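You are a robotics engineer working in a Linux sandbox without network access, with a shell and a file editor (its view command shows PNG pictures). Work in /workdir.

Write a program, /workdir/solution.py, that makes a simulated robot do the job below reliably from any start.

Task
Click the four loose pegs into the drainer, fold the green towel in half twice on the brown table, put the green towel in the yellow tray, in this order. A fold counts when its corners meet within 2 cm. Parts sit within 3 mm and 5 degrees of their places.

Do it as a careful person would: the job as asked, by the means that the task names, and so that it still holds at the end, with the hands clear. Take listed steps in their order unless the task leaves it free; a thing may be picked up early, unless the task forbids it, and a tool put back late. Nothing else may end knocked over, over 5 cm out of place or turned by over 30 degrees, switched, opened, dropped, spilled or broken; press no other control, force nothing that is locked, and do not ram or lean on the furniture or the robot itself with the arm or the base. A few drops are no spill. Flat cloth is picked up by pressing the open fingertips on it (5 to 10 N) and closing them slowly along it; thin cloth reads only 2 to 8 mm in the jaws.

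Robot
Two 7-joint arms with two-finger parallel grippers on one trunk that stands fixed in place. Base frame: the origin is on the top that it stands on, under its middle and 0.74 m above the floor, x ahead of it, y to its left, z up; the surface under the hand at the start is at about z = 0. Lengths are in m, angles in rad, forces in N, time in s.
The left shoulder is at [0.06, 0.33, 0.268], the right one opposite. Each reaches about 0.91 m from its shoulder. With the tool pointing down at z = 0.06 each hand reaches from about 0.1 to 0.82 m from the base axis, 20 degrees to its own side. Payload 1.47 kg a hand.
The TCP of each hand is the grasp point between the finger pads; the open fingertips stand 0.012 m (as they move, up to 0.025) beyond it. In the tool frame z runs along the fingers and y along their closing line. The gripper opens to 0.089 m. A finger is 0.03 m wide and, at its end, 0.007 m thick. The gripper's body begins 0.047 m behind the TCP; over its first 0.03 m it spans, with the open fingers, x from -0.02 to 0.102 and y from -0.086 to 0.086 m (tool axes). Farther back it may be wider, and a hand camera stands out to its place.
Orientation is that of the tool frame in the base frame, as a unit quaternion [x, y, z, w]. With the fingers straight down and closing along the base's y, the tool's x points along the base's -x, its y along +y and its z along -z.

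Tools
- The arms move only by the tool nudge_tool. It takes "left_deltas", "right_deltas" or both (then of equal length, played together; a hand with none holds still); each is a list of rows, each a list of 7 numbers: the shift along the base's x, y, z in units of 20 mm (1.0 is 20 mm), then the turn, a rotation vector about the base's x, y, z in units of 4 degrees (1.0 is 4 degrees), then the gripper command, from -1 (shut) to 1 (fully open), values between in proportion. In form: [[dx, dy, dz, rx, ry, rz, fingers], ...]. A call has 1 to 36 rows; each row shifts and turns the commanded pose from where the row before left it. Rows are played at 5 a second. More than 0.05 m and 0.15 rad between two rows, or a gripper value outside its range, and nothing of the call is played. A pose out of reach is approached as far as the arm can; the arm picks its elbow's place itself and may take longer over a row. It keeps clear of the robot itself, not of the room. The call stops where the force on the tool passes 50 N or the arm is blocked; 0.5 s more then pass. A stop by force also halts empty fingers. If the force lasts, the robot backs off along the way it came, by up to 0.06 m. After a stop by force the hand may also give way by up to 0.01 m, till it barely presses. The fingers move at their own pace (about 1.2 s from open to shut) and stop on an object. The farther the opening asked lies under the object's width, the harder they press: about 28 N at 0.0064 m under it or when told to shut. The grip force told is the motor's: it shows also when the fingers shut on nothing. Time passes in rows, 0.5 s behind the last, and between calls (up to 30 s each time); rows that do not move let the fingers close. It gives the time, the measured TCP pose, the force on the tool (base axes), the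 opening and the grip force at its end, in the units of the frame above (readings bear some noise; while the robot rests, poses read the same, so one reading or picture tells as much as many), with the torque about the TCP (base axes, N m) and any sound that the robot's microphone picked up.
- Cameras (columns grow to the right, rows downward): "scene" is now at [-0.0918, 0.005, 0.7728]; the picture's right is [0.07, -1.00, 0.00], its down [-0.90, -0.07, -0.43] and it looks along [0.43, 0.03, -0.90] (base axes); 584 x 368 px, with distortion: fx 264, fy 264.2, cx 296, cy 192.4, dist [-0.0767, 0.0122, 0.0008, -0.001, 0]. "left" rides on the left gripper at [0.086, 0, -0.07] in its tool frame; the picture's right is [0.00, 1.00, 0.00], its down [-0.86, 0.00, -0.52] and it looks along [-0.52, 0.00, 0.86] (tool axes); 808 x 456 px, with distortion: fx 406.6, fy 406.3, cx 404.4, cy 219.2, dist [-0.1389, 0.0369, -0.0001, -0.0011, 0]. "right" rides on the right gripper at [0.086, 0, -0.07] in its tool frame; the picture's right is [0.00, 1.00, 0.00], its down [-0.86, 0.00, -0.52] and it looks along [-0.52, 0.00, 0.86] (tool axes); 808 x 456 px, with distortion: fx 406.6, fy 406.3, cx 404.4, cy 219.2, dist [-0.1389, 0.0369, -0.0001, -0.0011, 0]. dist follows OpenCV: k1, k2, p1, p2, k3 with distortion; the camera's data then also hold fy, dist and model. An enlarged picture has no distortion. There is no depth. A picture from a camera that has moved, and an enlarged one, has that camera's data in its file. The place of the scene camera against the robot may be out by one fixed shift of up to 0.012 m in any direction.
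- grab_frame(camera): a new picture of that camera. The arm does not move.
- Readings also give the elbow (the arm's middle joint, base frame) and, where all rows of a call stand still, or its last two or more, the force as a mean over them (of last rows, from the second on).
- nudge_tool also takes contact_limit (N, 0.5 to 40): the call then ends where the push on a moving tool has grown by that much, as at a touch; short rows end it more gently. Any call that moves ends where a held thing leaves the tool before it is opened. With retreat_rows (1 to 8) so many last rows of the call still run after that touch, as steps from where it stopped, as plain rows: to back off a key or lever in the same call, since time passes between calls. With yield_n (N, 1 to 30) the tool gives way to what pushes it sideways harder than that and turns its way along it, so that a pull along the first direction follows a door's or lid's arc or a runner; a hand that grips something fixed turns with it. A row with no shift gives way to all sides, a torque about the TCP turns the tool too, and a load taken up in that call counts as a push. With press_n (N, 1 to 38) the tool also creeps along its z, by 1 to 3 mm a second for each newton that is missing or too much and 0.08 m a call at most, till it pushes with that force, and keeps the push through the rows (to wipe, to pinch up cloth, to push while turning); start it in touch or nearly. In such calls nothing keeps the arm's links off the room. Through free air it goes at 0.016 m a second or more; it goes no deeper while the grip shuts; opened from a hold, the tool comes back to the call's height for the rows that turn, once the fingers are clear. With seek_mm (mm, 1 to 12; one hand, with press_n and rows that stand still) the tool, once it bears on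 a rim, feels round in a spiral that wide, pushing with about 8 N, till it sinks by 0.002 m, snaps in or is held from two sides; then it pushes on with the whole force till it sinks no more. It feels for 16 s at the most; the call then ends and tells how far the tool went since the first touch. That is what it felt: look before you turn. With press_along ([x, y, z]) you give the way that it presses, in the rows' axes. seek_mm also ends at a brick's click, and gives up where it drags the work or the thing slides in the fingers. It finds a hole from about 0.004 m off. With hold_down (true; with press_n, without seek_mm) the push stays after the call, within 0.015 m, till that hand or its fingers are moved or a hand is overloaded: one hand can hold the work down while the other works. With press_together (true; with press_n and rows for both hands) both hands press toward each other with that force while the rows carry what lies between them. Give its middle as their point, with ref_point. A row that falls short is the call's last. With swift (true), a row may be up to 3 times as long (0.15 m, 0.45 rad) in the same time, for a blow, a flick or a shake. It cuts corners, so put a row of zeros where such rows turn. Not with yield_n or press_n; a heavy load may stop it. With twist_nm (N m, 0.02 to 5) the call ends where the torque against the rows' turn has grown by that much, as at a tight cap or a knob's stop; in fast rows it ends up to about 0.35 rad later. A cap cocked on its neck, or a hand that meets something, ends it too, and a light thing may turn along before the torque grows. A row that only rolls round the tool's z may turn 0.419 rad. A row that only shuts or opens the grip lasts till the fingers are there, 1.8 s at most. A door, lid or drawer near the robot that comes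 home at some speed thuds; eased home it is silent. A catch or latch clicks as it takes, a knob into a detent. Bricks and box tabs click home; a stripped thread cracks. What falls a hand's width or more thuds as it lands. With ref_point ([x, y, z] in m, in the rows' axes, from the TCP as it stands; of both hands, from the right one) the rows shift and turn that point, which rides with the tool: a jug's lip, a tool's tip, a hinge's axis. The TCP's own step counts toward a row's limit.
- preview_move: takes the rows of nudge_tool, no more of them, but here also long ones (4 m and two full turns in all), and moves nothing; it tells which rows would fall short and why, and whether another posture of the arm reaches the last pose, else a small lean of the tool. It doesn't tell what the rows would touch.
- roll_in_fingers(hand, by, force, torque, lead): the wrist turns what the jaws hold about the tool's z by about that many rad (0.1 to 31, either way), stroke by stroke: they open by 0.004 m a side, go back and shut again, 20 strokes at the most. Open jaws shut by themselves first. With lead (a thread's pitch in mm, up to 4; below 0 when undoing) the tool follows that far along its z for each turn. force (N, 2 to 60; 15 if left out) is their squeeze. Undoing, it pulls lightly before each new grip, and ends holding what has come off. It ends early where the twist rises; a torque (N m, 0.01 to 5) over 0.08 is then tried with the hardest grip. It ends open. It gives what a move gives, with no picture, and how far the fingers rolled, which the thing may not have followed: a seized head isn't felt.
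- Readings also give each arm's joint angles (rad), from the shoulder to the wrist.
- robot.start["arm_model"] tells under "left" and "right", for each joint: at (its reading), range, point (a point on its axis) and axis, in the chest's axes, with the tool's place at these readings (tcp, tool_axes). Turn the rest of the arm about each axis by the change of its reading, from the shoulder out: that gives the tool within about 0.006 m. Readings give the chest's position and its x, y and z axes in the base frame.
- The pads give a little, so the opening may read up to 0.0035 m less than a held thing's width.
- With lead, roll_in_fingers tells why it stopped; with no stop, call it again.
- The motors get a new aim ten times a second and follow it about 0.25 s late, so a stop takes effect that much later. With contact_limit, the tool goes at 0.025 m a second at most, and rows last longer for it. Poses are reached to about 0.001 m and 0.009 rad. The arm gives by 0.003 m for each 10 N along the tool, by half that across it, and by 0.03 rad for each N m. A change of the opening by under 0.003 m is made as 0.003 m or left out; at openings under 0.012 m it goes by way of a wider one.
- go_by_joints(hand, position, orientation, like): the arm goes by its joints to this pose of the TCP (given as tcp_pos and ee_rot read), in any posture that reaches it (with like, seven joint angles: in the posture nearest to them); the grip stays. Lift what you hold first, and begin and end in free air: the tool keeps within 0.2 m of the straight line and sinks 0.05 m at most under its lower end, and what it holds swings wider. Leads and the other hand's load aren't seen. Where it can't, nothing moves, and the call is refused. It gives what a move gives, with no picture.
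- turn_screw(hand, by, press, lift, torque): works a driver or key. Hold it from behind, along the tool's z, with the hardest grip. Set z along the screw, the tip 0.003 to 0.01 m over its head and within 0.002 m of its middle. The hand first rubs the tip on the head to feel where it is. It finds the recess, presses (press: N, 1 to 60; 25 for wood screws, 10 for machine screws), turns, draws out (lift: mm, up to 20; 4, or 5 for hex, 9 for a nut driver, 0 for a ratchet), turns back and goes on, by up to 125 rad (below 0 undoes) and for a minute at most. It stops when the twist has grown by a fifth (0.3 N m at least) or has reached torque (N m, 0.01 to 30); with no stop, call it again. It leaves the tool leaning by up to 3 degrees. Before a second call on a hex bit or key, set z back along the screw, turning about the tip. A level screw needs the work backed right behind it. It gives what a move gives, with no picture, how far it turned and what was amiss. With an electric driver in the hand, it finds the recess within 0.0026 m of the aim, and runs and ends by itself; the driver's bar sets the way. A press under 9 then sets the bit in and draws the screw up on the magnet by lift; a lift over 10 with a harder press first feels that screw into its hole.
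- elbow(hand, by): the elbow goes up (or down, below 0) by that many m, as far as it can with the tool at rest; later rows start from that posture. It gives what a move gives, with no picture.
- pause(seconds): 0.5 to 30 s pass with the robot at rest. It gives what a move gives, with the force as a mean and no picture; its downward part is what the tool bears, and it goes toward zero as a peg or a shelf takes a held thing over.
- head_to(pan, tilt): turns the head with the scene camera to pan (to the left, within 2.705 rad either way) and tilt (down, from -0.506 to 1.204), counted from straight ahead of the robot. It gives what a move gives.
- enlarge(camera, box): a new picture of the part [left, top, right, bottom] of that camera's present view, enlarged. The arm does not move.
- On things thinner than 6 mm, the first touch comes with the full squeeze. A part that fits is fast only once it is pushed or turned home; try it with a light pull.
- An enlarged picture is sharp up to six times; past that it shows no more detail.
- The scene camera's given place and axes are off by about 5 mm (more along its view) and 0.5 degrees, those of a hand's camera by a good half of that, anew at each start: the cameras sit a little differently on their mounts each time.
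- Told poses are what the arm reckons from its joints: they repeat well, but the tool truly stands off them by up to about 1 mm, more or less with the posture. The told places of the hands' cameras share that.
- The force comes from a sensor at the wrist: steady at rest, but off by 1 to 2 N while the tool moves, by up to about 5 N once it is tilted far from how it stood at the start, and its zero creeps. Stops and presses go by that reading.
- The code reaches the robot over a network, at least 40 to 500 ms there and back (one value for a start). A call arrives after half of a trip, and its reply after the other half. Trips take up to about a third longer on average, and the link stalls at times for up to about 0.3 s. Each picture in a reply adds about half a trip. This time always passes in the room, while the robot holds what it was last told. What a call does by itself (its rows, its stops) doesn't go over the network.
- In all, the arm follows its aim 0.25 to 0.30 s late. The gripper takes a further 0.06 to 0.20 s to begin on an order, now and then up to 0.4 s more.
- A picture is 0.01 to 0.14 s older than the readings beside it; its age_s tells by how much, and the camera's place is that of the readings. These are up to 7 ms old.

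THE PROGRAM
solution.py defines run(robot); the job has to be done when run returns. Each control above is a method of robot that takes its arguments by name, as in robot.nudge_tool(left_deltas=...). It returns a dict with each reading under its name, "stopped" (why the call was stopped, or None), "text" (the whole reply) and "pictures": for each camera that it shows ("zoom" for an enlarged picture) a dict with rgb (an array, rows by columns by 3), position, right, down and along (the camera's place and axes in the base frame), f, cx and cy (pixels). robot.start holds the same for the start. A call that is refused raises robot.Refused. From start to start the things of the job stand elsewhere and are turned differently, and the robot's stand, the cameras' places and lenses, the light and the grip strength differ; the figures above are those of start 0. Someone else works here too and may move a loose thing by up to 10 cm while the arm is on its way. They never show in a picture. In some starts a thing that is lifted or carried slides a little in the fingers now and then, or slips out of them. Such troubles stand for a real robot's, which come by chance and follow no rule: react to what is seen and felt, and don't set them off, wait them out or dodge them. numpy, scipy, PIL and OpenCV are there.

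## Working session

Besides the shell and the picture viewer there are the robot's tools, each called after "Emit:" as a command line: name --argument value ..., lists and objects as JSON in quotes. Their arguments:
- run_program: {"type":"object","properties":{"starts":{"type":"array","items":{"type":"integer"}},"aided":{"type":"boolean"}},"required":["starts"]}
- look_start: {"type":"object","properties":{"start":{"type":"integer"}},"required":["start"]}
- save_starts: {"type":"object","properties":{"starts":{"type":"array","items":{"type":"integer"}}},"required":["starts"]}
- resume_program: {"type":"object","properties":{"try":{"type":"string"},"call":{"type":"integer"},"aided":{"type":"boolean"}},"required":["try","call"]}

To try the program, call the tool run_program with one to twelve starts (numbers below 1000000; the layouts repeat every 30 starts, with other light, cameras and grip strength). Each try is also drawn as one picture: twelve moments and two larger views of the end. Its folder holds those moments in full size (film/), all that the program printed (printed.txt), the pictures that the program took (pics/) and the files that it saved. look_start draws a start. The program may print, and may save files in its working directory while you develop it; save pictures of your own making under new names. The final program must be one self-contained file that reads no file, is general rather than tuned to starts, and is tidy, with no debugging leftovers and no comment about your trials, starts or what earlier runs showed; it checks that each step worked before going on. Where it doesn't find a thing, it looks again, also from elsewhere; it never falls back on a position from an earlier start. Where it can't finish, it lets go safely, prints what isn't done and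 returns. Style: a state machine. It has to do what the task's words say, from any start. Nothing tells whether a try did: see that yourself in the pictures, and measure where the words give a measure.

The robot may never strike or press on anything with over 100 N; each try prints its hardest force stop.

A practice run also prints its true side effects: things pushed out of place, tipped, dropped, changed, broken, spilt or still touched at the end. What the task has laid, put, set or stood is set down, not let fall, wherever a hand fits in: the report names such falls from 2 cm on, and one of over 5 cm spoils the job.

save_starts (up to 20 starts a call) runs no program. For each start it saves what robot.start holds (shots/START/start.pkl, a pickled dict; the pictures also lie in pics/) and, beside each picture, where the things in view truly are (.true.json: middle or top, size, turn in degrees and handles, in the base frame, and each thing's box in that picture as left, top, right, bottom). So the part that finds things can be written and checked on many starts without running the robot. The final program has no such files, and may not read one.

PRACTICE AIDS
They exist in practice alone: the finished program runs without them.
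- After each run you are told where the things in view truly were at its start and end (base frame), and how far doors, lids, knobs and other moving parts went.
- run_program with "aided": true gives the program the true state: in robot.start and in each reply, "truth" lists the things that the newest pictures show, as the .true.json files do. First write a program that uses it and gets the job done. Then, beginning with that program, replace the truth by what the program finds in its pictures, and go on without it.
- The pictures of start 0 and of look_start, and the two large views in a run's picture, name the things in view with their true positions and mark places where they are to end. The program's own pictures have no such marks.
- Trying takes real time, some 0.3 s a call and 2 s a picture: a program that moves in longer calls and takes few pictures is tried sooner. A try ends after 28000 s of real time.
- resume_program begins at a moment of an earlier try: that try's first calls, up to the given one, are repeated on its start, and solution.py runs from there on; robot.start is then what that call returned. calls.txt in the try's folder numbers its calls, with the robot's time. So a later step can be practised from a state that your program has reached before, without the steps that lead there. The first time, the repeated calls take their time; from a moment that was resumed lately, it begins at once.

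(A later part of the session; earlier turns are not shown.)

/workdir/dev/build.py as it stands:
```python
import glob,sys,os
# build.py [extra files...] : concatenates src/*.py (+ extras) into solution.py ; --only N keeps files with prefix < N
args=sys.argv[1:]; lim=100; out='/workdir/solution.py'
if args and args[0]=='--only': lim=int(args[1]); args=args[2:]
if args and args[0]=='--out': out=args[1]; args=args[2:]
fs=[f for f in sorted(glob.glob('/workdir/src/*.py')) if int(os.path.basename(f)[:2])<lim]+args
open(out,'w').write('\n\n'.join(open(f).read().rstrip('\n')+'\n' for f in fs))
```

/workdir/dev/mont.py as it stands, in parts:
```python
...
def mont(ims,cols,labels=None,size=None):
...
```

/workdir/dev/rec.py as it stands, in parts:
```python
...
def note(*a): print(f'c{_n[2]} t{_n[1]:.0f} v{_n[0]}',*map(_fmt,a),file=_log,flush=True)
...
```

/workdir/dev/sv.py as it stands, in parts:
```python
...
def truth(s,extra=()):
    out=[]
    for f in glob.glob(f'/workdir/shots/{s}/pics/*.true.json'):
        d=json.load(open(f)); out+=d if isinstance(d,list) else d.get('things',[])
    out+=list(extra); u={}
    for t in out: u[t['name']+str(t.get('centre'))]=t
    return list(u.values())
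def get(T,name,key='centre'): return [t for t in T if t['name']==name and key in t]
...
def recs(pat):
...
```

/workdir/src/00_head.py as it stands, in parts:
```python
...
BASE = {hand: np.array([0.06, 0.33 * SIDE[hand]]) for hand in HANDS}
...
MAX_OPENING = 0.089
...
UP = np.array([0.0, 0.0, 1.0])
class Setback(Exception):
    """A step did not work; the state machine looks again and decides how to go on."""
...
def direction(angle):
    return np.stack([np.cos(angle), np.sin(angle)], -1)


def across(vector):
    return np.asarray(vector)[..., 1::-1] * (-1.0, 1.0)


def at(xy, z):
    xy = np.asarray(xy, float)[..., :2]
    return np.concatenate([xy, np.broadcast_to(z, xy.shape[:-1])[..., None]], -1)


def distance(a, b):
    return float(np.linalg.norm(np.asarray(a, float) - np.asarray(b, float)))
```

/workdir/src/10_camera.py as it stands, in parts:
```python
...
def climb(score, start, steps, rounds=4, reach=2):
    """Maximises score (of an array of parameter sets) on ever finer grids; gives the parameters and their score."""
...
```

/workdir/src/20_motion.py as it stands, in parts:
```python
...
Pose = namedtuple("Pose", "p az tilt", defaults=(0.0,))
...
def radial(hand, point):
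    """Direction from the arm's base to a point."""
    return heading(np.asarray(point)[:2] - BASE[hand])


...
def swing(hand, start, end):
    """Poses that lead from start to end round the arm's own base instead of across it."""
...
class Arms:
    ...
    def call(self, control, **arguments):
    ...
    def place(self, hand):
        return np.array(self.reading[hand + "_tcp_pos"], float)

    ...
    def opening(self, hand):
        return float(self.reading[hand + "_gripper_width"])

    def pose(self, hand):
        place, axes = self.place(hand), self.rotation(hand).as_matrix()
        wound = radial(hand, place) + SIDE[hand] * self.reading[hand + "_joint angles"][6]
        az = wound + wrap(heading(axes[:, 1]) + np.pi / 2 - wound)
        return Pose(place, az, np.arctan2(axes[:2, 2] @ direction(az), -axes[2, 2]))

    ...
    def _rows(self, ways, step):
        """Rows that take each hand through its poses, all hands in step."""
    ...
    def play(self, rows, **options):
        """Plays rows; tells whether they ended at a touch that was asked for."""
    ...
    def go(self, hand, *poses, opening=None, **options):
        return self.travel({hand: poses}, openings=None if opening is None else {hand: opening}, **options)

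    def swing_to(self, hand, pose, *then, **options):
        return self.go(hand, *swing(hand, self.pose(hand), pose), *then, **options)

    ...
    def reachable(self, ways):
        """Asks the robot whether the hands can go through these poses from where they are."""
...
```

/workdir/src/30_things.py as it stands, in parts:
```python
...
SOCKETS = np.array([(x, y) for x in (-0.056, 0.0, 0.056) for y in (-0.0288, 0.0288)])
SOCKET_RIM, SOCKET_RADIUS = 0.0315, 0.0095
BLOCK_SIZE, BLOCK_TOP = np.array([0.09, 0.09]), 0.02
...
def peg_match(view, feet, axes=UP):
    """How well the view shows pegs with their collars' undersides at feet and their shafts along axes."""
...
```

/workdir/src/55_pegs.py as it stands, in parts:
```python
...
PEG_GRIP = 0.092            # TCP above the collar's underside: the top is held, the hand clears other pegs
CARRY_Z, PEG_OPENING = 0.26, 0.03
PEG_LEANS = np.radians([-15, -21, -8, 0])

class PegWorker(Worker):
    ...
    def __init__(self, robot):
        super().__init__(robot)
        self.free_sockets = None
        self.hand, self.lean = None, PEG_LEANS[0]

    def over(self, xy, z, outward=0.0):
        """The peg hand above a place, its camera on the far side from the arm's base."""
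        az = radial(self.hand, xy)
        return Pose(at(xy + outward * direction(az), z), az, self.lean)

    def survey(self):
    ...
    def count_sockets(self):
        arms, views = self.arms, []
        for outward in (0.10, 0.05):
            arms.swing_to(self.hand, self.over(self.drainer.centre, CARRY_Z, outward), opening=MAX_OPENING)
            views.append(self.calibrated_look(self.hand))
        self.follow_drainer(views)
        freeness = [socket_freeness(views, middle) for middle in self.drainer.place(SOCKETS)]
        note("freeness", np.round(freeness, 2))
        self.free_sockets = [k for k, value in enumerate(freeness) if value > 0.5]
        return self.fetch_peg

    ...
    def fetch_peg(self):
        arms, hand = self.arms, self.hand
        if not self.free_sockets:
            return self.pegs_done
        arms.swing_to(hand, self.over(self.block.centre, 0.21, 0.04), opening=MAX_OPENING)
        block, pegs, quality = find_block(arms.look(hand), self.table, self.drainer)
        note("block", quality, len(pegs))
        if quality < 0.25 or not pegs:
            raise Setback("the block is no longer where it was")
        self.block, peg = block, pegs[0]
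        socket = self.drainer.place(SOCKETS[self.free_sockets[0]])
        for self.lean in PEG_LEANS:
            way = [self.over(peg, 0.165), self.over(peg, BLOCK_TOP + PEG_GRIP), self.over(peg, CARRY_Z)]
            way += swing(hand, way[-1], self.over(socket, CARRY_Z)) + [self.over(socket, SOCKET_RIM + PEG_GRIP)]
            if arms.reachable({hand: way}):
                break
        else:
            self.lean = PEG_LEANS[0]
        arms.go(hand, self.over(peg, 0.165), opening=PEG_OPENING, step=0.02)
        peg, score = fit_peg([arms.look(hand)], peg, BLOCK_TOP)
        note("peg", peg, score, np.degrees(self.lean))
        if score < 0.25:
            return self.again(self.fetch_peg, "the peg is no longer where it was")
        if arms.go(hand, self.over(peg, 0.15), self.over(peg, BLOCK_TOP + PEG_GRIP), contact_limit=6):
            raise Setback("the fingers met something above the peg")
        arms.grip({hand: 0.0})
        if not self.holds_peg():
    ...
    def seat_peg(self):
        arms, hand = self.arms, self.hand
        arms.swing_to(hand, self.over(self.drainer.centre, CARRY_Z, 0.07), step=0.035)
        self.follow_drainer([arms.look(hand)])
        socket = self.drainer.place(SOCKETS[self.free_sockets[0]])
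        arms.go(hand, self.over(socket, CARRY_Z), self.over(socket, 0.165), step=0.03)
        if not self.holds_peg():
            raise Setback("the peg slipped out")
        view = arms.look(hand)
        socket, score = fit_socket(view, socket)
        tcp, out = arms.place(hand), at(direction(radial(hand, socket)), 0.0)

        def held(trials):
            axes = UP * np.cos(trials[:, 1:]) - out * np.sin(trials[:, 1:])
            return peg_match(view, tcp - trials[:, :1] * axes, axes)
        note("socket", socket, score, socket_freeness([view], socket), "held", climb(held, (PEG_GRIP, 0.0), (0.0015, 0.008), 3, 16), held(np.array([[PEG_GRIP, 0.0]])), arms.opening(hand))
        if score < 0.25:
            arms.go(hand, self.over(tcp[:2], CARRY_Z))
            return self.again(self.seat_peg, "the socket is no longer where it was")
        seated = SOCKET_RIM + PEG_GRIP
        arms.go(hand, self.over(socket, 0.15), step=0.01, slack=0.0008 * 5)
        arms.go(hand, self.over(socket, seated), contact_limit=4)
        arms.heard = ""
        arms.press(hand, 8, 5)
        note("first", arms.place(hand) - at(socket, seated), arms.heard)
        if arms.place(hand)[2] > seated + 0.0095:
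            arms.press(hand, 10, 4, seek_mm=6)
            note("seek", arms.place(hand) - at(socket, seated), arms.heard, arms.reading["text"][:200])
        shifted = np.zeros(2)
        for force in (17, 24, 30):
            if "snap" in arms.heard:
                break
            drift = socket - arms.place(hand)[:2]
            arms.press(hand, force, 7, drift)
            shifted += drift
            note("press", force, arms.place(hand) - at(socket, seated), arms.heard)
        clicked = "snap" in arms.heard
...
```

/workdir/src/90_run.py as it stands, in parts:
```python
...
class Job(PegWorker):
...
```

```bash
cd /workdir && python - <<'E'
p='/workdir/src/55_pegs.py'; s=open(p).read()
s=s.replace("PEG_LEANS = np.radians([-15, -21, -8, 0])","PEG_LEANS, PEG_TURNS = np.radians([-15, -7, 0]), np.radians([0, 25, -25, 50, -50, 75, -75, 100, -100])")
s=s.replace("self.hand, self.lean = None, PEG_LEANS[0]","self.hand, self.lean, self.turn = None, PEG_LEANS[0], 0.0")
s=s.replace('''        """The peg hand above a place, its camera on the far side from the arm's base."""
        az = radial(self.hand, xy)
        return Pose(at(xy + outward * direction(az), z), az, self.lean)
''','''        """The peg hand above a place; with no turn its camera is on the far side from the arm's base."""
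        az = radial(self.hand, xy) + self.turn
        return Pose(at(xy + outward * direction(az), z), az, self.lean)

    def choose_attitude(self, way, leans=None, turns=PEG_TURNS):
        """Sets the first lean and turn with which the hand can go the way."""
        for self.turn, self.lean in itertools.product(turns, [self.lean] if leans is None else leans):
            poses = way()
            if self.arms.reachable({self.hand: swing(self.hand, self.arms.pose(self.hand), poses[0]) + poses[1:]}):
                return poses
        raise Setback("the hand cannot get there")

    def view_from_above(self, xy, z, outward, leans=None, **options):
        self.arms.swing_to(self.hand, *self.choose_attitude(lambda: [self.over(xy, z, outward)], leans), **options)
''')
s=s.replace('''            arms.swing_to(self.hand, self.over(self.drainer.centre, CARRY_Z, outward), opening=MAX_OPENING)
''','''            self.view_from_above(self.drainer.centre, CARRY_Z, outward, PEG_LEANS, opening=MAX_OPENING)
''').replace("arms, views = self.arms, []","views = []")
s=s.replace('''        arms.swing_to(hand, self.over(self.block.centre, 0.21, 0.04), opening=MAX_OPENING)
''','''        self.view_from_above(self.block.centre, 0.21, 0.04, PEG_LEANS, opening=MAX_OPENING)
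''')
a=s.index("        socket = self.drainer.place(SOCKETS[self.free_sockets[0]])\n        for self.lean"); b=s.index("        arms.go(hand, self.over(peg, 0.165), opening")
s=s[:a]+'''        nearest = min(distance(socket, BASE[hand]) for socket in self.drainer.place(SOCKETS[self.free_sockets]))
        self.choose_attitude(lambda: [self.over(peg, z) for z in (0.165, BLOCK_TOP + PEG_GRIP, CARRY_Z)],
                             PEG_LEANS[:1] if nearest < 0.19 else PEG_LEANS)
'''+s[b:]
s=s.replace('''        arms.swing_to(hand, self.over(self.drainer.centre, CARRY_Z, 0.07), step=0.035)
''','''        self.view_from_above(self.drainer.centre, CARRY_Z, 0.07, step=0.035)
''')
s=s.replace('''        arms.go(hand, self.over(socket, CARRY_Z), self.over(socket, 0.165), step=0.03)
''','''        others = np.delete(self.drainer.place(SOCKETS), self.free_sockets, 0) - socket
        sights = direction(radial(hand, socket) + PEG_TURNS)
        hidden = np.any((sights @ others.T > 0) & (sights @ others.T < 0.085) & (np.abs(across(sights) @ others.T) < 0.02), 1)
        seated = SOCKET_RIM + PEG_GRIP
        way = self.choose_attitude(lambda: [self.over(socket, z) for z in (CARRY_Z, 0.165, seated - 0.01)],
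                                   turns=PEG_TURNS[~hidden])
        arms.go(hand, *way[:2], step=0.03)
''')
s=s.replace('''        seated = SOCKET_RIM + PEG_GRIP
        arms.go(hand, self.over(socket, 0.15), step=0.01, slack=0.0008 * 5)
        arms.go(hand, self.over(socket, seated), contact_limit=4)
''','''        arms.go(hand, self.over(socket, 0.16), self.over(socket, seated), contact_limit=4)
''')
s=s.replace("at(direction(radial(hand, socket)), 0.0)","at(direction(arms.pose(hand).az), 0.0)")
s=s.replace('''climb(held, (PEG_GRIP, 0.0), (0.0015, 0.008), 3, 16), held(np.array([[PEG_GRIP, 0.0]])), arms.opening(hand))''','''climb(lambda t: held(np.c_[t, 0 * t]), (PEG_GRIP,), (0.001,), 3, 25), arms.opening(hand), np.degrees(self.turn))''')
open(p,'w').write(s)
E
python dev/build.py dev/rec.py && python -c "import solution" && rm -f log.txt
```

```text
(no output)
```

Emit:
run_program --starts '[35,45,61,62,63,64,73,80,82,86,89,77]'

```text
start 35: the program ran to its end; ended at 136 s after 104 calls; force stops 0; side effects: none; picture: runs/018_start35/film.png
truly, at the start (base frame, m): drainer peg middle [0.024, 0.204, 0.061], turned -99.0 degrees; drainer peg middle [0.073, 0.196, 0.061], turned -99.0 degrees; drainer peg middle [0.015, 0.155, 0.061], turned -99.0 degrees; drainer peg middle [0.065, 0.147, 0.061], turned -99.0 degrees; green towel middle [0.206, 0.015, 0.023], its own corners [[0.101, 0.026, 0.001], [0.182, -0.026, 0.001], [0.337, 0.004, 0.001], [0.233, -0.034, 0.02]], 20% lying open; brown table top [0.285, 0.02, 0.0], turned 90.0 degrees; yellow tray top [0.292, -0.316, 0.004], turned 80.0 degrees; glassware drainer middle [0.225, 0.305, 0.064], turned -90.0 degrees
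truly, at the end (base frame, m): drainer peg middle [0.225, 0.276, 0.073], turned -35.0 degrees; drainer peg middle [0.225, 0.334, 0.073], turned 11.0 degrees; drainer peg middle [0.169, 0.276, 0.073], turned -20.0 degrees; drainer peg middle [0.169, 0.334, 0.073], turned -9.0 degrees; green towel middle [0.206, 0.015, 0.023], its own corners [[0.101, 0.026, 0.001], [0.182, -0.026, 0.001], [0.337, 0.004, 0.001], [0.233, -0.034, 0.02]], 20% lying open; brown table top [0.285, 0.02, 0.0], turned 90.0 degrees; yellow tray top [0.292, -0.316, 0.004], turned 80.0 degrees; glassware drainer middle [0.225, 0.305, 0.064], turned -90.0 degrees; peg block middle [0.043, 0.175, 0.01], turned -99.0 degrees; yellow tray middle [0.292, -0.316, 0.011], turned -100.0 degrees
pegs done

start 45: the program ran to its end; ended at 79 s after 64 calls; force stops 0; side effects: none; picture: runs/018_start45/film.png
truly, at the start (base frame, m): drainer peg middle [0.03, 0.146, 0.061], turned -92.0 degrees; drainer peg middle [0.08, 0.145, 0.061], turned -92.0 degrees; drainer peg middle [0.028, 0.096, 0.061], turned -92.0 degrees; drainer peg middle [0.078, 0.095, 0.061], turned -92.0 degrees; green towel middle [0.236, -0.116, 0.022], its own corners [[0.126, -0.159, 0.001], [0.215, -0.166, 0.001], [0.358, -0.126, 0.001], [0.258, -0.147, 0.037]], 19% lying open; brown table top [0.285, -0.18, 0.0], turned 90.0 degrees; yellow tray top [0.291, -0.439, 0.004], turned 105.0 degrees; yellow tray middle [0.291, -0.439, 0.011], turned -75.0 degrees; glassware drainer middle [0.225, 0.105, 0.064], turned -90.0 degrees
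truly, at the end (base frame, m): drainer peg middle [0.169, 0.076, 0.073], turned -59.0 degrees; drainer peg middle [0.08, 0.145, 0.061], turned -92.0 degrees; drainer peg middle [0.028, 0.096, 0.061], turned -92.0 degrees; drainer peg middle [0.078, 0.095, 0.061], turned -92.0 degrees; green towel middle [0.236, -0.116, 0.022], its own corners [[0.126, -0.159, 0.001], [0.215, -0.166, 0.001], [0.358, -0.126, 0.001], [0.258, -0.147, 0.037]], 19% lying open; brown table top [0.285, -0.18, 0.0], turned 90.0 degrees; yellow tray top [0.291, -0.439, 0.004], turned 105.0 degrees; peg block middle [0.054, 0.12, 0.01], turned -92.0 degrees; glassware drainer middle [0.225, 0.105, 0.064], turned -90.0 degrees; yellow tray middle [0.291, -0.439, 0.011], turned -75.0 degrees
setback: the left hand fell short of its aim
setback: the left hand fell short of its aim

start 61: the program ran to its end; ended at 171 s after 104 calls; force stops 0; side effects: none; picture: runs/018_start61/film.png
truly, at the start (base frame, m): drainer peg middle [0.461, -0.168, 0.061], turned 85.0 degrees; drainer peg middle [0.411, -0.164, 0.061], turned 85.0 degrees; drainer peg middle [0.465, -0.118, 0.061], turned 85.0 degrees; drainer peg middle [0.415, -0.114, 0.061], turned 85.0 degrees; green towel middle [0.237, 0.003, 0.02], its own corners [[0.327, 0.04, 0.001], [0.231, 0.059, 0.001], [0.118, -0.018, 0.001], [0.187, 0.055, 0.01]], 20% lying open; brown table top [0.165, 0.03, 0.0], turned -90.0 degrees; yellow tray top [0.319, 0.352, 0.004], turned -87.0 degrees; peg block middle [0.438, -0.141, 0.01], turned 85.0 degrees; glassware drainer middle [0.225, -0.255, 0.064], turned 90.0 degrees; yellow tray middle [0.319, 0.352, 0.011], turned 93.0 degrees
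truly, at the end (base frame, m): drainer peg middle [0.225, -0.226, 0.073], turned 96.0 degrees; drainer peg middle [0.281, -0.226, 0.073], turned 86.0 degrees; drainer peg middle [0.225, -0.284, 0.073], turned 72.0 degrees; drainer peg middle [0.281, -0.284, 0.073], turned 63.0 degrees; green towel middle [0.237, 0.003, 0.02], its own corners [[0.327, 0.04, 0.001], [0.231, 0.059, 0.001], [0.118, -0.018, 0.001], [0.187, 0.055, 0.01]], 20% lying open; brown table top [0.165, 0.03, 0.0], turned -90.0 degrees; yellow tray top [0.319, 0.352, 0.004], turned -87.0 degrees; glassware drainer middle [0.225, -0.255, 0.064], turned 90.0 degrees; peg block middle [0.438, -0.142, 0.01], turned 85.0 degrees; yellow tray middle [0.319, 0.352, 0.011], turned 93.0 degrees
pegs done

start 62: the program ran to its end; ended at 168 s after 104 calls; force stops 0; side effects: none; picture: runs/018_start62/film.png
truly, at the start (base frame, m): drainer peg middle [0.431, -0.255, 0.061], turned 120.0 degrees; drainer peg middle [0.388, -0.281, 0.061], turned 120.0 degrees; drainer peg middle [0.405, -0.212, 0.061], turned 120.0 degrees; drainer peg middle [0.362, -0.237, 0.061], turned 120.0 degrees; green towel middle [0.22, -0.113, 0.022], its own corners [[0.316, -0.079, 0.001], [0.226, -0.064, 0.001], [0.108, -0.104, 0.001], [0.167, -0.091, 0.032]], 17% lying open; brown table top [0.165, -0.07, 0.0], turned -90.0 degrees; yellow tray top [0.329, 0.293, 0.004], turned -102.0 degrees; peg block middle [0.397, -0.246, 0.01], turned 120.0 degrees; glassware drainer middle [0.225, -0.355, 0.064], turned 90.0 degrees
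truly, at the end (base frame, m): drainer peg middle [0.281, -0.384, 0.073], turned 94.0 degrees; drainer peg middle [0.281, -0.326, 0.073], turned 109.0 degrees; drainer peg middle [0.225, -0.326, 0.073], turned 104.0 degrees; drainer peg middle [0.225, -0.384, 0.073], turned 86.0 degrees; green towel middle [0.22, -0.113, 0.022], its own corners [[0.316, -0.079, 0.001], [0.226, -0.064, 0.001], [0.108, -0.104, 0.001], [0.167, -0.091, 0.032]], 17% lying open; brown table top [0.165, -0.07, 0.0], turned -90.0 degrees; yellow tray top [0.329, 0.293, 0.004], turned -102.0 degrees; glassware drainer middle [0.225, -0.355, 0.064], turned 90.0 degrees; peg block middle [0.397, -0.246, 0.01], turned 120.0 degrees; yellow tray middle [0.329, 0.293, 0.011], turned 78.0 degrees
pegs done

start 63: the program ran to its end; ended at 155 s after 104 calls; force stops 0; side effects: none; picture: runs/018_start63/film.png
truly, at the start (base frame, m): drainer peg middle [0.438, -0.373, 0.061], turned 122.0 degrees; drainer peg middle [0.395, -0.399, 0.061], turned 122.0 degrees; drainer peg middle [0.411, -0.33, 0.061], turned 122.0 degrees; drainer peg middle [0.369, -0.357, 0.061], turned 122.0 degrees; green towel middle [0.181, -0.195, 0.021], its own corners [[0.285, -0.178, 0.001], [0.205, -0.139, 0.001], [0.072, -0.148, 0.001], [0.146, -0.167, 0.032]], 23% lying open; brown table top [0.165, -0.17, 0.0], turned -90.0 degrees; yellow tray top [0.227, 0.077, 0.004], turned -86.0 degrees; glassware drainer middle [0.225, -0.455, 0.064], turned 90.0 degrees; peg block middle [0.403, -0.365, 0.01], turned 122.0 degrees; yellow tray middle [0.227, 0.077, 0.011], turned 94.0 degrees
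truly, at the end (base frame, m): drainer peg middle [0.225, -0.426, 0.073], turned 104.0 degrees; drainer peg middle [0.281, -0.426, 0.073], turned 111.0 degrees; drainer peg middle [0.225, -0.484, 0.073], turned 80.0 degrees; drainer peg middle [0.281, -0.484, 0.073], turned 95.0 degrees; green towel middle [0.181, -0.195, 0.021], its own corners [[0.285, -0.178, 0.001], [0.205, -0.139, 0.001], [0.072, -0.148, 0.001], [0.146, -0.167, 0.032]], 23% lying open; brown table top [0.165, -0.17, 0.0], turned -90.0 degrees; yellow tray top [0.227, 0.077, 0.004], turned -86.0 degrees; glassware drainer middle [0.225, -0.455, 0.064], turned 90.0 degrees; peg block middle [0.403, -0.365, 0.01], turned 122.0 degrees
pegs done

start 64: the program ran to its end; ended at 168 s after 107 calls; force stops 0; side effects: none; picture: runs/018_start64/film.png
truly, at the start (base frame, m): drainer peg middle [0.025, 0.147, 0.061], turned -104.0 degrees; drainer peg middle [0.074, 0.134, 0.061], turned -104.0 degrees; drainer peg middle [0.013, 0.098, 0.061], turned -104.0 degrees; drainer peg middle [0.061, 0.086, 0.061], turned -104.0 degrees; green towel middle [0.142, -0.173, 0.021], its own corners [[0.047, -0.173, 0.001], [0.126, -0.221, 0.001], [0.262, -0.211, 0.001], [0.193, -0.211, 0.024]], 20% lying open; brown table top [0.285, -0.18, 0.0], turned 90.0 degrees; yellow tray middle [0.294, -0.476, 0.011], turned -64.0 degrees; glassware drainer middle [0.225, 0.105, 0.064], turned -90.0 degrees
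truly, at the end (base frame, m): drainer peg middle [0.225, 0.134, 0.073], turned -30.0 degrees; drainer peg middle [0.225, 0.076, 0.073], turned -75.0 degrees; drainer peg middle [0.169, 0.134, 0.073], turned -87.0 degrees; drainer peg middle [0.169, 0.077, 0.073], turned -82.0 degrees; green towel middle [0.142, -0.173, 0.021], its own corners [[0.047, -0.173, 0.001], [0.126, -0.221, 0.001], [0.262, -0.211, 0.001], [0.193, -0.211, 0.024]], 20% lying open; brown table top [0.285, -0.18, 0.0], turned 90.0 degrees; yellow tray top [0.294, -0.476, 0.004], turned 116.0 degrees; glassware drainer middle [0.225, 0.105, 0.064], turned -90.0 degrees; peg block middle [0.043, 0.116, 0.01], turned -105.0 degrees; yellow tray middle [0.294, -0.476, 0.011], turned -64.0 degrees
pegs done

start 73: the program ran to its end; ended at 160 s after 105 calls; force stops 0; side effects: none; picture: runs/018_start73/film.png
truly, at the start (base frame, m): drainer peg middle [0.007, 0.182, 0.061], turned -100.0 degrees; drainer peg middle [0.057, 0.174, 0.061], turned -100.0 degrees; drainer peg middle [-0.001, 0.132, 0.061], turned -100.0 degrees; drainer peg middle [0.048, 0.124, 0.061], turned -100.0 degrees; green towel middle [0.22, -0.077, 0.025], its own corners [[0.113, -0.133, 0.001], [0.209, -0.131, 0.001], [0.339, -0.073, 0.001], [0.244, -0.117, 0.02]], 19% lying open; brown table top [0.285, -0.08, 0.0], turned 90.0 degrees; yellow tray top [0.272, -0.448, 0.004], turned 80.0 degrees; glassware drainer middle [0.225, 0.205, 0.064], turned -90.0 degrees
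truly, at the end (base frame, m): drainer peg middle [0.169, 0.234, 0.073], turned -30.0 degrees; drainer peg middle [0.226, 0.233, 0.073], turned -41.0 degrees; drainer peg middle [0.169, 0.176, 0.073], turned -71.0 degrees; drainer peg middle [0.225, 0.176, 0.073], turned -52.0 degrees; green towel middle [0.22, -0.077, 0.025], its own corners [[0.113, -0.133, 0.001], [0.209, -0.131, 0.001], [0.339, -0.073, 0.001], [0.244, -0.117, 0.02]], 19% lying open; brown table top [0.285, -0.08, 0.0], turned 90.0 degrees; yellow tray top [0.272, -0.448, 0.004], turned 80.0 degrees; glassware drainer middle [0.225, 0.205, 0.064], turned -90.0 degrees; peg block middle [0.028, 0.153, 0.01], turned -100.0 degrees; yellow tray middle [0.272, -0.448, 0.011], turned -100.0 degrees
pegs done

start 80: the program ran to its end; ended at 134 s after 104 calls; force stops 0; side effects: none; picture: runs/018_start80/film.png
truly, at the start (base frame, m): drainer peg middle [0.034, 0.163, 0.061], turned -79.0 degrees; drainer peg middle [0.083, 0.172, 0.061], turned -79.0 degrees; drainer peg middle [0.043, 0.113, 0.061], turned -79.0 degrees; drainer peg middle [0.092, 0.123, 0.061], turned -79.0 degrees; green towel middle [0.223, 0.011, 0.02], its own corners [[0.119, -0.006, 0.001], [0.211, -0.045, 0.001], [0.344, -0.012, 0.001], [0.256, -0.032, 0.036]], 20% lying open; brown table top [0.285, -0.08, 0.0], turned 90.0 degrees; yellow tray top [0.301, -0.403, 0.004], turned 105.0 degrees; glassware drainer middle [0.225, 0.205, 0.064], turned -90.0 degrees; yellow tray middle [0.301, -0.403, 0.011], turned -75.0 degrees
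truly, at the end (base frame, m): drainer peg middle [0.225, 0.176, 0.073], turned -24.0 degrees; drainer peg middle [0.225, 0.234, 0.073], turned -15.0 degrees; drainer peg middle [0.169, 0.234, 0.073], turned -26.0 degrees; drainer peg middle [0.169, 0.176, 0.073], turned -37.0 degrees; green towel middle [0.223, 0.011, 0.02], its own corners [[0.119, -0.006, 0.001], [0.211, -0.045, 0.001], [0.344, -0.012, 0.001], [0.256, -0.032, 0.036]], 20% lying open; brown table top [0.285, -0.08, 0.0], turned 90.0 degrees; yellow tray top [0.301, -0.403, 0.004], turned 105.0 degrees; glassware drainer middle [0.225, 0.205, 0.064], turned -90.0 degrees; peg block middle [0.063, 0.142, 0.01], turned -79.0 degrees; yellow tray middle [0.301, -0.403, 0.011], turned -75.0 degrees
pegs done

start 82: the program ran to its end; ended at 140 s after 106 calls; force stops 0; side effects: none; picture: runs/018_start82/film.png
truly, at the start (base frame, m): drainer peg middle [0.021, 0.176, 0.061], turned -109.0 degrees; drainer peg middle [0.068, 0.16, 0.061], turned -109.0 degrees; drainer peg middle [0.004, 0.129, 0.061], turned -109.0 degrees; drainer peg middle [0.051, 0.113, 0.061], turned -109.0 degrees; green towel middle [0.251, -0.082, 0.021], its own corners [[0.157, -0.08, 0.001], [0.245, -0.133, 0.001], [0.377, -0.077, 0.001], [0.288, -0.132, 0.003]], 20% lying open; brown table top [0.285, -0.08, 0.0], turned 90.0 degrees; yellow tray top [0.291, -0.394, 0.004], turned 115.0 degrees; glassware drainer middle [0.225, 0.205, 0.064], turned -90.0 degrees
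truly, at the end (base frame, m): drainer peg middle [0.225, 0.234, 0.073], turned -37.0 degrees; drainer peg middle [0.169, 0.234, 0.073], turned -60.0 degrees; drainer peg middle [0.225, 0.176, 0.073], turned -49.0 degrees; drainer peg middle [0.169, 0.176, 0.073], turned -71.0 degrees; green towel middle [0.251, -0.082, 0.021], its own corners [[0.157, -0.08, 0.001], [0.245, -0.133, 0.001], [0.377, -0.077, 0.001], [0.288, -0.132, 0.003]], 20% lying open; brown table top [0.285, -0.08, 0.0], turned 90.0 degrees; yellow tray top [0.291, -0.394, 0.004], turned 115.0 degrees; glassware drainer middle [0.225, 0.205, 0.064], turned -90.0 degrees; peg block middle [0.036, 0.144, 0.01], turned -109.0 degrees; yellow tray middle [0.291, -0.394, 0.011], turned -65.0 degrees
pegs done

start 86: the program ran to its end; ended at 134 s after 105 calls; force stops 0; side effects: none; picture: runs/018_start86/film.png
truly, at the start (base frame, m): drainer peg middle [0.015, 0.191, 0.061], turned -101.0 degrees; drainer peg middle [0.065, 0.181, 0.061], turned -101.0 degrees; drainer peg middle [0.006, 0.141, 0.061], turned -101.0 degrees; drainer peg middle [0.055, 0.132, 0.061], turned -101.0 degrees; green towel middle [0.171, -0.011, 0.019], its own corners [[0.068, -0.027, 0.001], [0.154, -0.065, 0.001], [0.292, -0.036, 0.001], [0.202, -0.048, 0.033]], 20% lying open; brown table top [0.285, -0.08, 0.0], turned 90.0 degrees; yellow tray top [0.28, -0.387, 0.004], turned 67.0 degrees; glassware drainer middle [0.225, 0.205, 0.064], turned -90.0 degrees
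truly, at the end (base frame, m): drainer peg middle [0.225, 0.234, 0.073], turned -20.0 degrees; drainer peg middle [0.225, 0.176, 0.073], turned -57.0 degrees; drainer peg middle [0.169, 0.234, 0.073], turned -60.0 degrees; drainer peg middle [0.169, 0.176, 0.073], turned -68.0 degrees; green towel middle [0.171, -0.011, 0.019], its own corners [[0.068, -0.027, 0.001], [0.154, -0.065, 0.001], [0.292, -0.036, 0.001], [0.202, -0.048, 0.033]], 20% lying open; brown table top [0.285, -0.08, 0.0], turned 90.0 degrees; yellow tray top [0.28, -0.387, 0.004], turned 67.0 degrees; glassware drainer middle [0.225, 0.205, 0.064], turned -90.0 degrees; peg block middle [0.035, 0.162, 0.01], turned -101.0 degrees; yellow tray middle [0.28, -0.387, 0.011], turned -113.0 degrees
pegs done

start 89: the program ran to its end; ended at 144 s after 104 calls; force stops 0; side effects: none; picture: runs/018_start89/film.png
truly, at the start (base frame, m): drainer peg middle [0.014, 0.194, 0.061], turned -80.0 degrees; drainer peg middle [0.063, 0.202, 0.061], turned -80.0 degrees; drainer peg middle [0.022, 0.144, 0.061], turned -80.0 degrees; drainer peg middle [0.071, 0.153, 0.061], turned -80.0 degrees; green towel middle [0.221, -0.056, 0.023], its own corners [[0.114, -0.097, 0.001], [0.215, -0.111, 0.001], [0.351, -0.048, 0.001], [0.238, -0.097, 0.018]], 21% lying open; brown table top [0.285, -0.08, 0.0], turned 90.0 degrees; yellow tray top [0.288, -0.294, 0.004], turned 58.0 degrees; glassware drainer middle [0.225, 0.205, 0.064], turned -90.0 degrees; yellow tray middle [0.288, -0.294, 0.011], turned -122.0 degrees
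truly, at the end (base frame, m): drainer peg middle [0.225, 0.234, 0.073], turned -18.0 degrees; drainer peg middle [0.169, 0.234, 0.073], turned -30.0 degrees; drainer peg middle [0.225, 0.176, 0.073], turned -27.0 degrees; drainer peg middle [0.169, 0.176, 0.073], turned -46.0 degrees; green towel middle [0.221, -0.056, 0.023], its own corners [[0.114, -0.097, 0.001], [0.215, -0.111, 0.001], [0.351, -0.048, 0.001], [0.238, -0.097, 0.018]], 21% lying open; brown table top [0.285, -0.08, 0.0], turned 90.0 degrees; yellow tray top [0.288, -0.294, 0.004], turned 58.0 degrees; glassware drainer middle [0.225, 0.205, 0.064], turned -90.0 degrees; peg block middle [0.042, 0.173, 0.01], turned -80.0 degrees; yellow tray middle [0.288, -0.294, 0.011], turned -122.0 degrees
pegs done

start 77: the program ran to its end; ended at 145 s after 105 calls; force stops 0; side effects: none; picture: runs/018_start77/film.png
truly, at the start (base frame, m): drainer peg middle [0.395, -0.541, 0.061], turned 95.0 degrees; drainer peg middle [0.345, -0.545, 0.061], turned 95.0 degrees; drainer peg middle [0.391, -0.491, 0.061], turned 95.0 degrees; drainer peg middle [0.341, -0.495, 0.061], turned 95.0 degrees; green towel middle [0.266, -0.268, 0.018], its own corners [[0.37, -0.22, 0.001], [0.274, -0.216, 0.001], [0.161, -0.239, 0.001], [0.22, -0.265, 0.029]], 20% lying open; brown table top [0.115, -0.22, 0.0], turned -90.0 degrees; yellow tray top [0.23, 0.111, 0.004], turned -58.0 degrees; glassware drainer middle [0.175, -0.505, 0.064], turned 90.0 degrees; peg block middle [0.368, -0.518, 0.01], turned 95.0 degrees; yellow tray middle [0.23, 0.111, 0.011], turned 122.0 degrees
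truly, at the end (base frame, m): drainer peg middle [0.231, -0.534, 0.073], turned 83.0 degrees; drainer peg middle [0.176, -0.476, 0.073], turned 89.0 degrees; drainer peg middle [0.175, -0.534, 0.073], turned 60.0 degrees; drainer peg middle [0.232, -0.476, 0.073], turned 103.0 degrees; green towel middle [0.266, -0.268, 0.018], its own corners [[0.37, -0.22, 0.001], [0.274, -0.216, 0.001], [0.161, -0.239, 0.001], [0.22, -0.265, 0.029]], 20% lying open; brown table top [0.115, -0.22, 0.0], turned -90.0 degrees; yellow tray top [0.23, 0.111, 0.004], turned -58.0 degrees; glassware drainer middle [0.175, -0.505, 0.064], turned 90.0 degrees; peg block middle [0.368, -0.518, 0.01], turned 95.0 degrees
pegs done
```

```bash
cd /workdir; tail -8 runs/018_start45/log.txt; grep -h held runs/018*/log.txt | sed 's/.*held (\[//; s/\].*//' | tr '\n' ' '; grep -hE "seek|press (24|30)|AGAIN" runs/018*/log.txt; sed -n '44,48p' runs/018_start45/calls.txt | cut -c1-400; cat src/55_pegs.py | sed -n '58,90p'
```

```text
c41 t49 v12 block 0.5198 3
c44 t51 v13 peg [0.0286,0.0956] 0.5862 -15
c46 t55 v13 SETBACK the left hand fell short of its aim
c47 t56 v13 state survey
c56 t65 v18 state fetch_peg
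c59 t73 v19 block 0.5319 3
c62 t75 v20 peg [0.0285,0.0967] 0.5827 -15
c64 t79 v20 SETBACK the left hand fell short of its aim
0.0927 0.0922 0.092 0.0927 0.091 0.0917 0.094 0.094 0.0922 0.092 0.0927 0.0925 0.0917 0.0925 0.0917 0.0917 0.0943 0.091 0.0912 0.0927 0.0917 0.0922 0.092 0.0922 0.0938 0.0917 0.0945 0.0912 0.0915 0.092 0.0917 0.0922 0.0915 0.0917 0.0915 0.0932 0.092 0.0938 0.0922 0.0915 0.0917 0.092 0.0922 0.0917 0.0915 c57 t85 v15 seek [0.0044,0.0024,0.0052]  t: 84.9
44 51.4 s grab_frame
45 54.0 s nudge_tool
46 54.8 s nudge_tool
47 56.3 s nudge_tool
48 60.2 s nudge_tool
        if drainer is None:
            raise Setback("the drainer was not found")
        self.note_drainer(drainer)

    def fetch_peg(self):
        arms, hand = self.arms, self.hand
        if not self.free_sockets:
            return self.pegs_done
        self.view_from_above(self.block.centre, 0.21, 0.04, PEG_LEANS, opening=MAX_OPENING)
        block, pegs, quality = find_block(arms.look(hand), self.table, self.drainer)
        note("block", quality, len(pegs))
        if quality < 0.25 or not pegs:
            raise Setback("the block is no longer where it was")
        self.block, peg = block, pegs[0]
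        nearest = min(distance(socket, BASE[hand]) for socket in self.drainer.place(SOCKETS[self.free_sockets]))
        self.choose_attitude(lambda: [self.over(peg, z) for z in (0.165, BLOCK_TOP + PEG_GRIP, CARRY_Z)],
                             PEG_LEANS[:1] if nearest < 0.19 else PEG_LEANS)
        arms.go(hand, self.over(peg, 0.165), opening=PEG_OPENING, step=0.02)
        peg, score = fit_peg([arms.look(hand)], peg, BLOCK_TOP)
        note("peg", peg, score, np.degrees(self.lean))
        if score < 0.25:
            return self.again(self.fetch_peg, "the peg is no longer where it was")
        if arms.go(hand, self.over(peg, 0.15), self.over(peg, BLOCK_TOP + PEG_GRIP), contact_limit=6):
            raise Setback("the fingers met something above the peg")
        arms.grip({hand: 0.0})
        if not self.holds_peg():
            raise Setback("the fingers missed the peg")
        arms.go(hand, self.over(peg, 0.14), step=0.012)
        arms.go(hand, self.over(peg, CARRY_Z), step=0.03)
        return self.seat_peg

    def holds_peg(self):
        return 0.008 < self.arms.opening(self.hand) < 0.016
```

```bash
cd /workdir && cat > dev/t1.py <<'E'
def run(robot):
    J=Job(robot); A=J.arms; J.hand='left'; peg=np.array([.0286,.0956]); A.asked['left']=.03
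    def pv(way):
        rows=A._rows({'left':way},.3); r=A.call('preview_move',left_deltas=np.array(rows['left']).tolist()); print({k:v for k,v in r.items() if k!='pictures'})
    print(A.pose('left'),radial('left',peg))
    pv([J.over(peg,z) for z in (.165,.112,.26)])
    try: A.play(A._rows({'left':[J.over(peg,.112)]},.045),contact_limit=6)
    except Setback as e: print(e)
    print(A.pose('left'),{k:v for k,v in A.reading.items() if not k.startswith(('left','right','chest','head','pic','tru','text'))})
    A.go('left',J.over(peg,.165))
    for t in (25,50):
        J.turn=np.radians(t); pv([J.over(peg,z) for z in (.165,.112,.26)])
E
python dev/build.py dev/rec.py dev/t1.py
```

```text
(no output)
```

Emit:
resume_program --try "018_start45" --call 44

```text
start 45: the program ran to its end; ended at 56 s after 5 calls; force stops 0; side effects: none; picture: runs/019_start45/film.png
truly, at the start (base frame, m): drainer peg middle [0.03, 0.146, 0.061], turned -92.0 degrees; drainer peg middle [0.08, 0.145, 0.061], turned -92.0 degrees; drainer peg middle [0.028, 0.096, 0.061], turned -92.0 degrees; drainer peg middle [0.078, 0.095, 0.061], turned -92.0 degrees; green towel middle [0.236, -0.116, 0.022], its own corners [[0.126, -0.159, 0.001], [0.215, -0.166, 0.001], [0.358, -0.126, 0.001], [0.258, -0.147, 0.037]], 19% lying open; brown table top [0.285, -0.18, 0.0], turned 90.0 degrees; yellow tray top [0.291, -0.439, 0.004], turned 105.0 degrees; yellow tray middle [0.291, -0.439, 0.011], turned -75.0 degrees; glassware drainer middle [0.225, 0.105, 0.064], turned -90.0 degrees
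truly, at the end (base frame, m): drainer peg middle [0.169, 0.076, 0.073], turned -59.0 degrees; drainer peg middle [0.08, 0.145, 0.061], turned -92.0 degrees; drainer peg middle [0.028, 0.096, 0.061], turned -92.0 degrees; drainer peg middle [0.078, 0.095, 0.061], turned -92.0 degrees; green towel middle [0.236, -0.116, 0.022], its own corners [[0.126, -0.159, 0.001], [0.215, -0.166, 0.001], [0.358, -0.126, 0.001], [0.258, -0.147, 0.037]], 19% lying open; brown table top [0.285, -0.18, 0.0], turned 90.0 degrees; yellow tray top [0.291, -0.439, 0.004], turned 105.0 degrees; peg block middle [0.054, 0.12, 0.01], turned -92.0 degrees; glassware drainer middle [0.225, 0.105, 0.064], turned -90.0 degrees; yellow tray middle [0.291, -0.439, 0.011], turned -75.0 degrees
Pose(p=array([0.0297, 0.0941, 0.165 ]), az=np.float64(-1.6981076417180754), tilt=np.float64(-0.2602600689267697)) -1.7039625902089501
{'stopped': None, 'text': "left hand would fall short: row 2 (row 2: the arm would meet the robot's body; short by 0.007 m and 0.0 rad; another posture of the arm reaches the last pose)", 'left hand would fall short': "row 2 (row 2: the arm would meet the robot's body; short by 0.007 m and 0.0 rad; another posture of the arm reaches the last pose)"}
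Pose(p=array([0.0284, 0.0956, 0.1179]), az=np.float64(-1.7051518383135083), tilt=np.float64(-0.2659865688262703)) {'stopped': None, 't': 54.2}
{'stopped': None, 'text': 'every row is in reach', 'every row is in reach': ''}
{'stopped': None, 'text': 'every row is in reach', 'every row is in reach': ''}
```

```bash
cd /workdir && f=$(grep -l seek runs/018*/log.txt); echo $f; grep -B9 -A8 seek $f | grep -v "^[a-z]" | cut -c1-150; r=$(basename $(dirname $f)); cd dev; python - <<E
from sv import *; from mont import *
R=recs('$r'); ims=[cv2.resize(R[n]['pic']['rgb'][30:430,284:524,::-1],None,fx=2,fy=2,interpolation=cv2.INTER_CUBIC) for n in (11,13,15,19)]
cv2.imwrite('/workdir/view/a.png',mont(ims,4,[11,13,15,19]))
E
```

```text
runs/018_start77/log.txt
```

View /workdir/view/a.png

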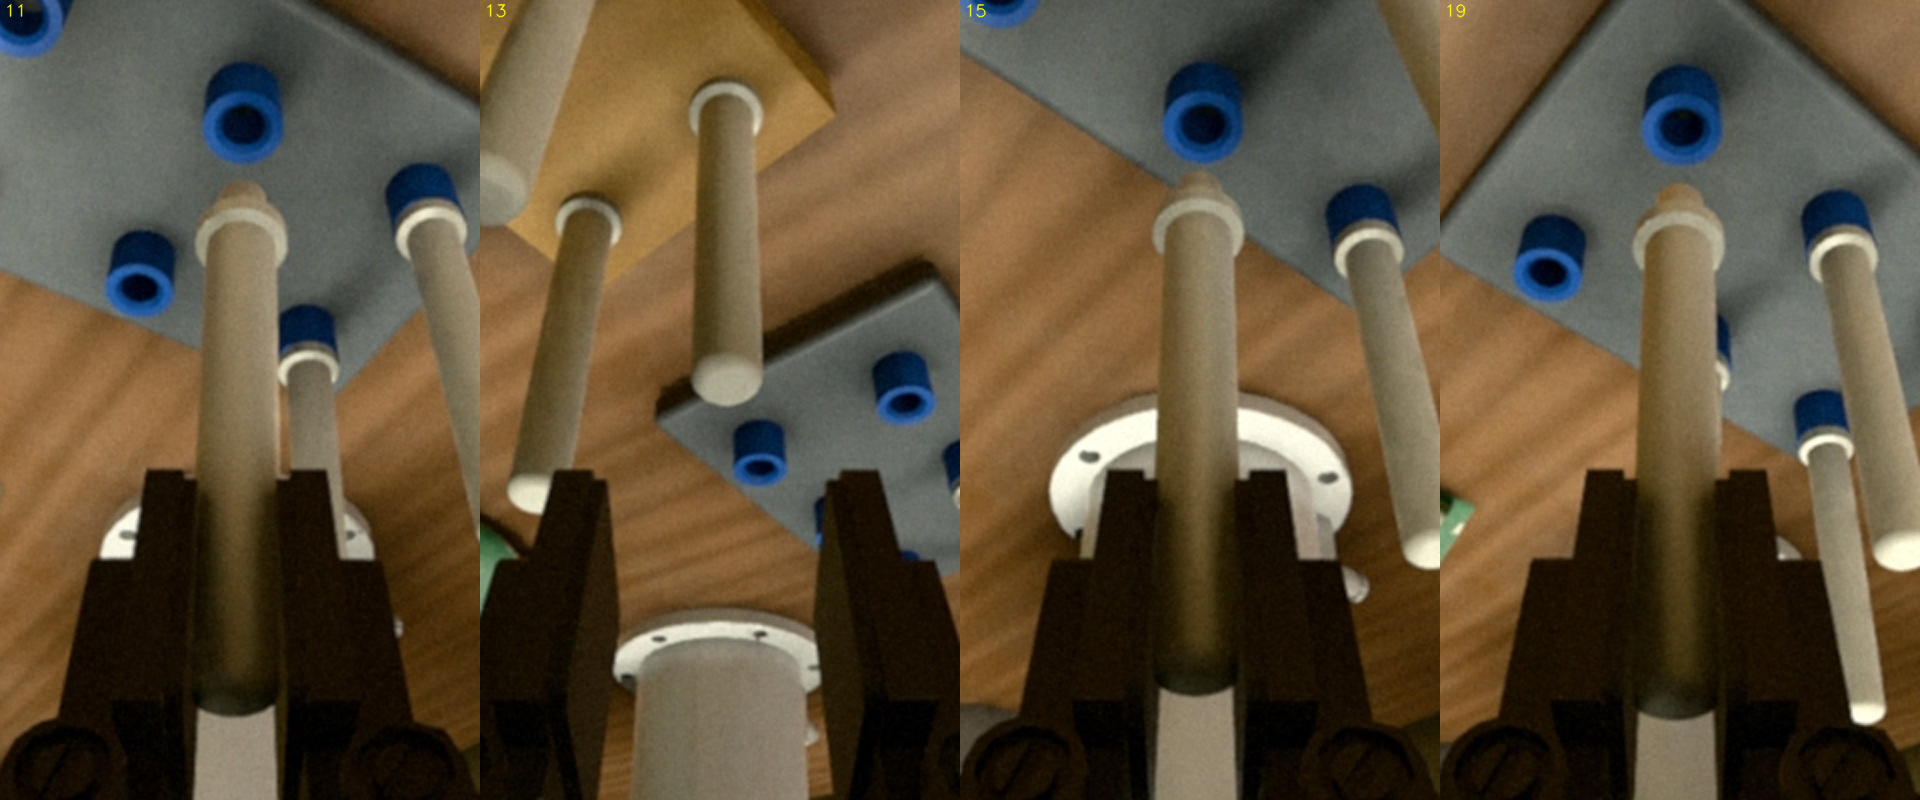

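```bash
cd /workdir && grep -E "^c" runs/018_start77/log.txt | grep -E " (peg|socket|first|seek|press|relief) " | cut -c1-130; grep -h " first " runs/018*/log.txt | sed 's/.*,\(.*\)\].*/\1/' | tr '\n' ' '
```

```text
c22 t25 v9 peg [0.3901,-0.4913] 0.5433 -15
c32 t36 v11 socket [0.175,-0.5341] 0.4897 0.98 held ([0.0917] 0.4051) 0.012 0
c34 t40 v11 first [0.0003,-0.0013,0.0069] 
c35 t42 v11 press 17 [0.0014,-0.0018,0.0003] snap
c36 t44 v11 relief [0.0007,-0.0003,0.0001] [-0.6,0.,0.7]
c44 t52 v13 peg [0.3439,-0.5456] 0.5958 -15
c54 t64 v15 socket [0.1753,-0.4761] 0.464 0.9937 held ([0.0945] 0.4492) 0.0117 0
c56 t68 v15 first [-0.0001,-0.0006,0.0097] 
c57 t85 v15 seek [0.0044,0.0024,0.0052]  t: 84.9
c58 t87 v15 press 17 [0.0029,-0.0007,0.0014] snap
c59 t89 v15 relief [0.0047,0.0017,0.0013] [-6.1,-4.7,1.9]
c67 t98 v17 peg [0.3956,-0.5415] 0.5725 -15
c77 t109 v19 socket [0.231,-0.5341] 0.4892 0.9975 held ([0.0912] 0.4349) 0.0117 0
c79 t113 v19 first [0.0008,-0.0004,0.0065] 
c80 t115 v19 press 17 [0.0009,-0.001,-0.0001] snap
c81 t117 v19 relief [0.0007,-0.0001,0.] [-1.3,-0.9,1.1]
c89 t123 v21 peg [0.3419,-0.4954] 0.5567 -15
c99 t135 v23 socket [0.231,-0.476] 0.4756 0.9967 held ([0.0915] 0.3804) 0.012 0
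c101 t139 v23 first [0.0008,-0.0003,0.0065] 
c102 t141 v23 press 17 [0.0018,-0.0014,-0.0001] snap
c103 t142 v23 relief [0.0004,-0.0003,0.0001] [0.,-0.6,0.6]
0.0065 0.0062 0.0059 0.0071 0.0061 0.007 0.0064 0.0062 0.0072 0.0075 0.0081 0.0073 0.0067 0.0062 0.0065 0.006 0.0077 0.0067 0.0064 0.0067 0.0072 0.0068 0.0062 0.0076 0.0072 0.0069 0.0097 0.0065 0.0065 0.0068 0.0065 0.0076 0.0065 0.0066 0.0061 0.0069 0.007 0.0081 0.0061 0.0061 0.0058 0.0067 0.0073 0.0068 0.0063 
```

```bash
cd /workdir && python - <<'E'
p='/workdir/src/55_pegs.py'; s=open(p).read()
s=s.replace('''        self.choose_attitude(lambda: [self.over(peg, z) for z in (0.165, BLOCK_TOP + PEG_GRIP, CARRY_Z)],''','''        arms.asked[hand] = PEG_OPENING
        self.choose_attitude(lambda: [self.over(peg, z) for z in (0.165, BLOCK_TOP + PEG_GRIP - 0.012, CARRY_Z)],''')
s=s.replace("arms.go(hand, self.over(peg, 0.165), opening=PEG_OPENING, step=0.02)","arms.go(hand, self.over(peg, 0.165), step=0.02)")
a=s.index("        tcp, out = arms.place(hand)"); b=s.index("        if score < 0.25:\n            arms.go(hand, self.over(tcp")
s=s[:a]+'''        tcp = arms.place(hand)
        (hang,), _ = climb(lambda hangs: peg_match(view, tcp - hangs * UP), (PEG_GRIP + 0.01,), (0.001,), 3, 15)
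        seated = SOCKET_RIM + hang
        note("socket", socket, score, "held", hang, np.degrees(self.turn))
'''+s[b:]
s=s.replace('''        seated = SOCKET_RIM + PEG_GRIP
        way = self.choose_attitude(lambda: [self.over(socket, z) for z in (CARRY_Z, 0.165, seated - 0.01)],''','''        way = self.choose_attitude(lambda: [self.over(socket, z) for z in (CARRY_Z, 0.165, 0.112)],''')
s=s.replace("seated + 0.0095:","seated + 0.01:").replace('''seek_mm=6)
''','''seek_mm=6)
            socket = arms.place(hand)[:2]
''')
open(p,'w').write(s)
E
cd dev; cat > layouts.py <<'E'
from sv import *
import numpy as np
def layouts():
    L={}
    for s in range(30):
        T=truth(s)
        try: T=truth(s,pickle.load(open(f'/workdir/runs/014_start{s}/survey.pkl','rb'))['truth'])
        except Exception: pass
        tb=get(T,'brown table','top'); tr=get(T,'yellow tray') or get(T,'yellow tray','top'); bl=get(T,'peg block'); pg=get(T,'drainer peg'); tw=get(T,'green towel')
        L[s]=dict(table=tb[0]['top'][:2] if tb else None,tray=((tr[0].get('centre') or tr[0]['top'])[:2],tr[0]['yaw']) if tr else None,block=(bl[0]['centre'][:2],bl[0]['yaw']) if bl else (np.mean([p['centre'][:2] for p in pg],0).tolist(),pg[0]['yaw']) if pg else None,towel=tw[0]['corners'] if tw else None)
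    return L
if __name__=='__main__':
    for s,l in layouts().items():
        if any(v is None for v in l.values()): print(s,[k for k,v in l.items() if v is None])
E
python layouts.py
```

```text
(no output)
```

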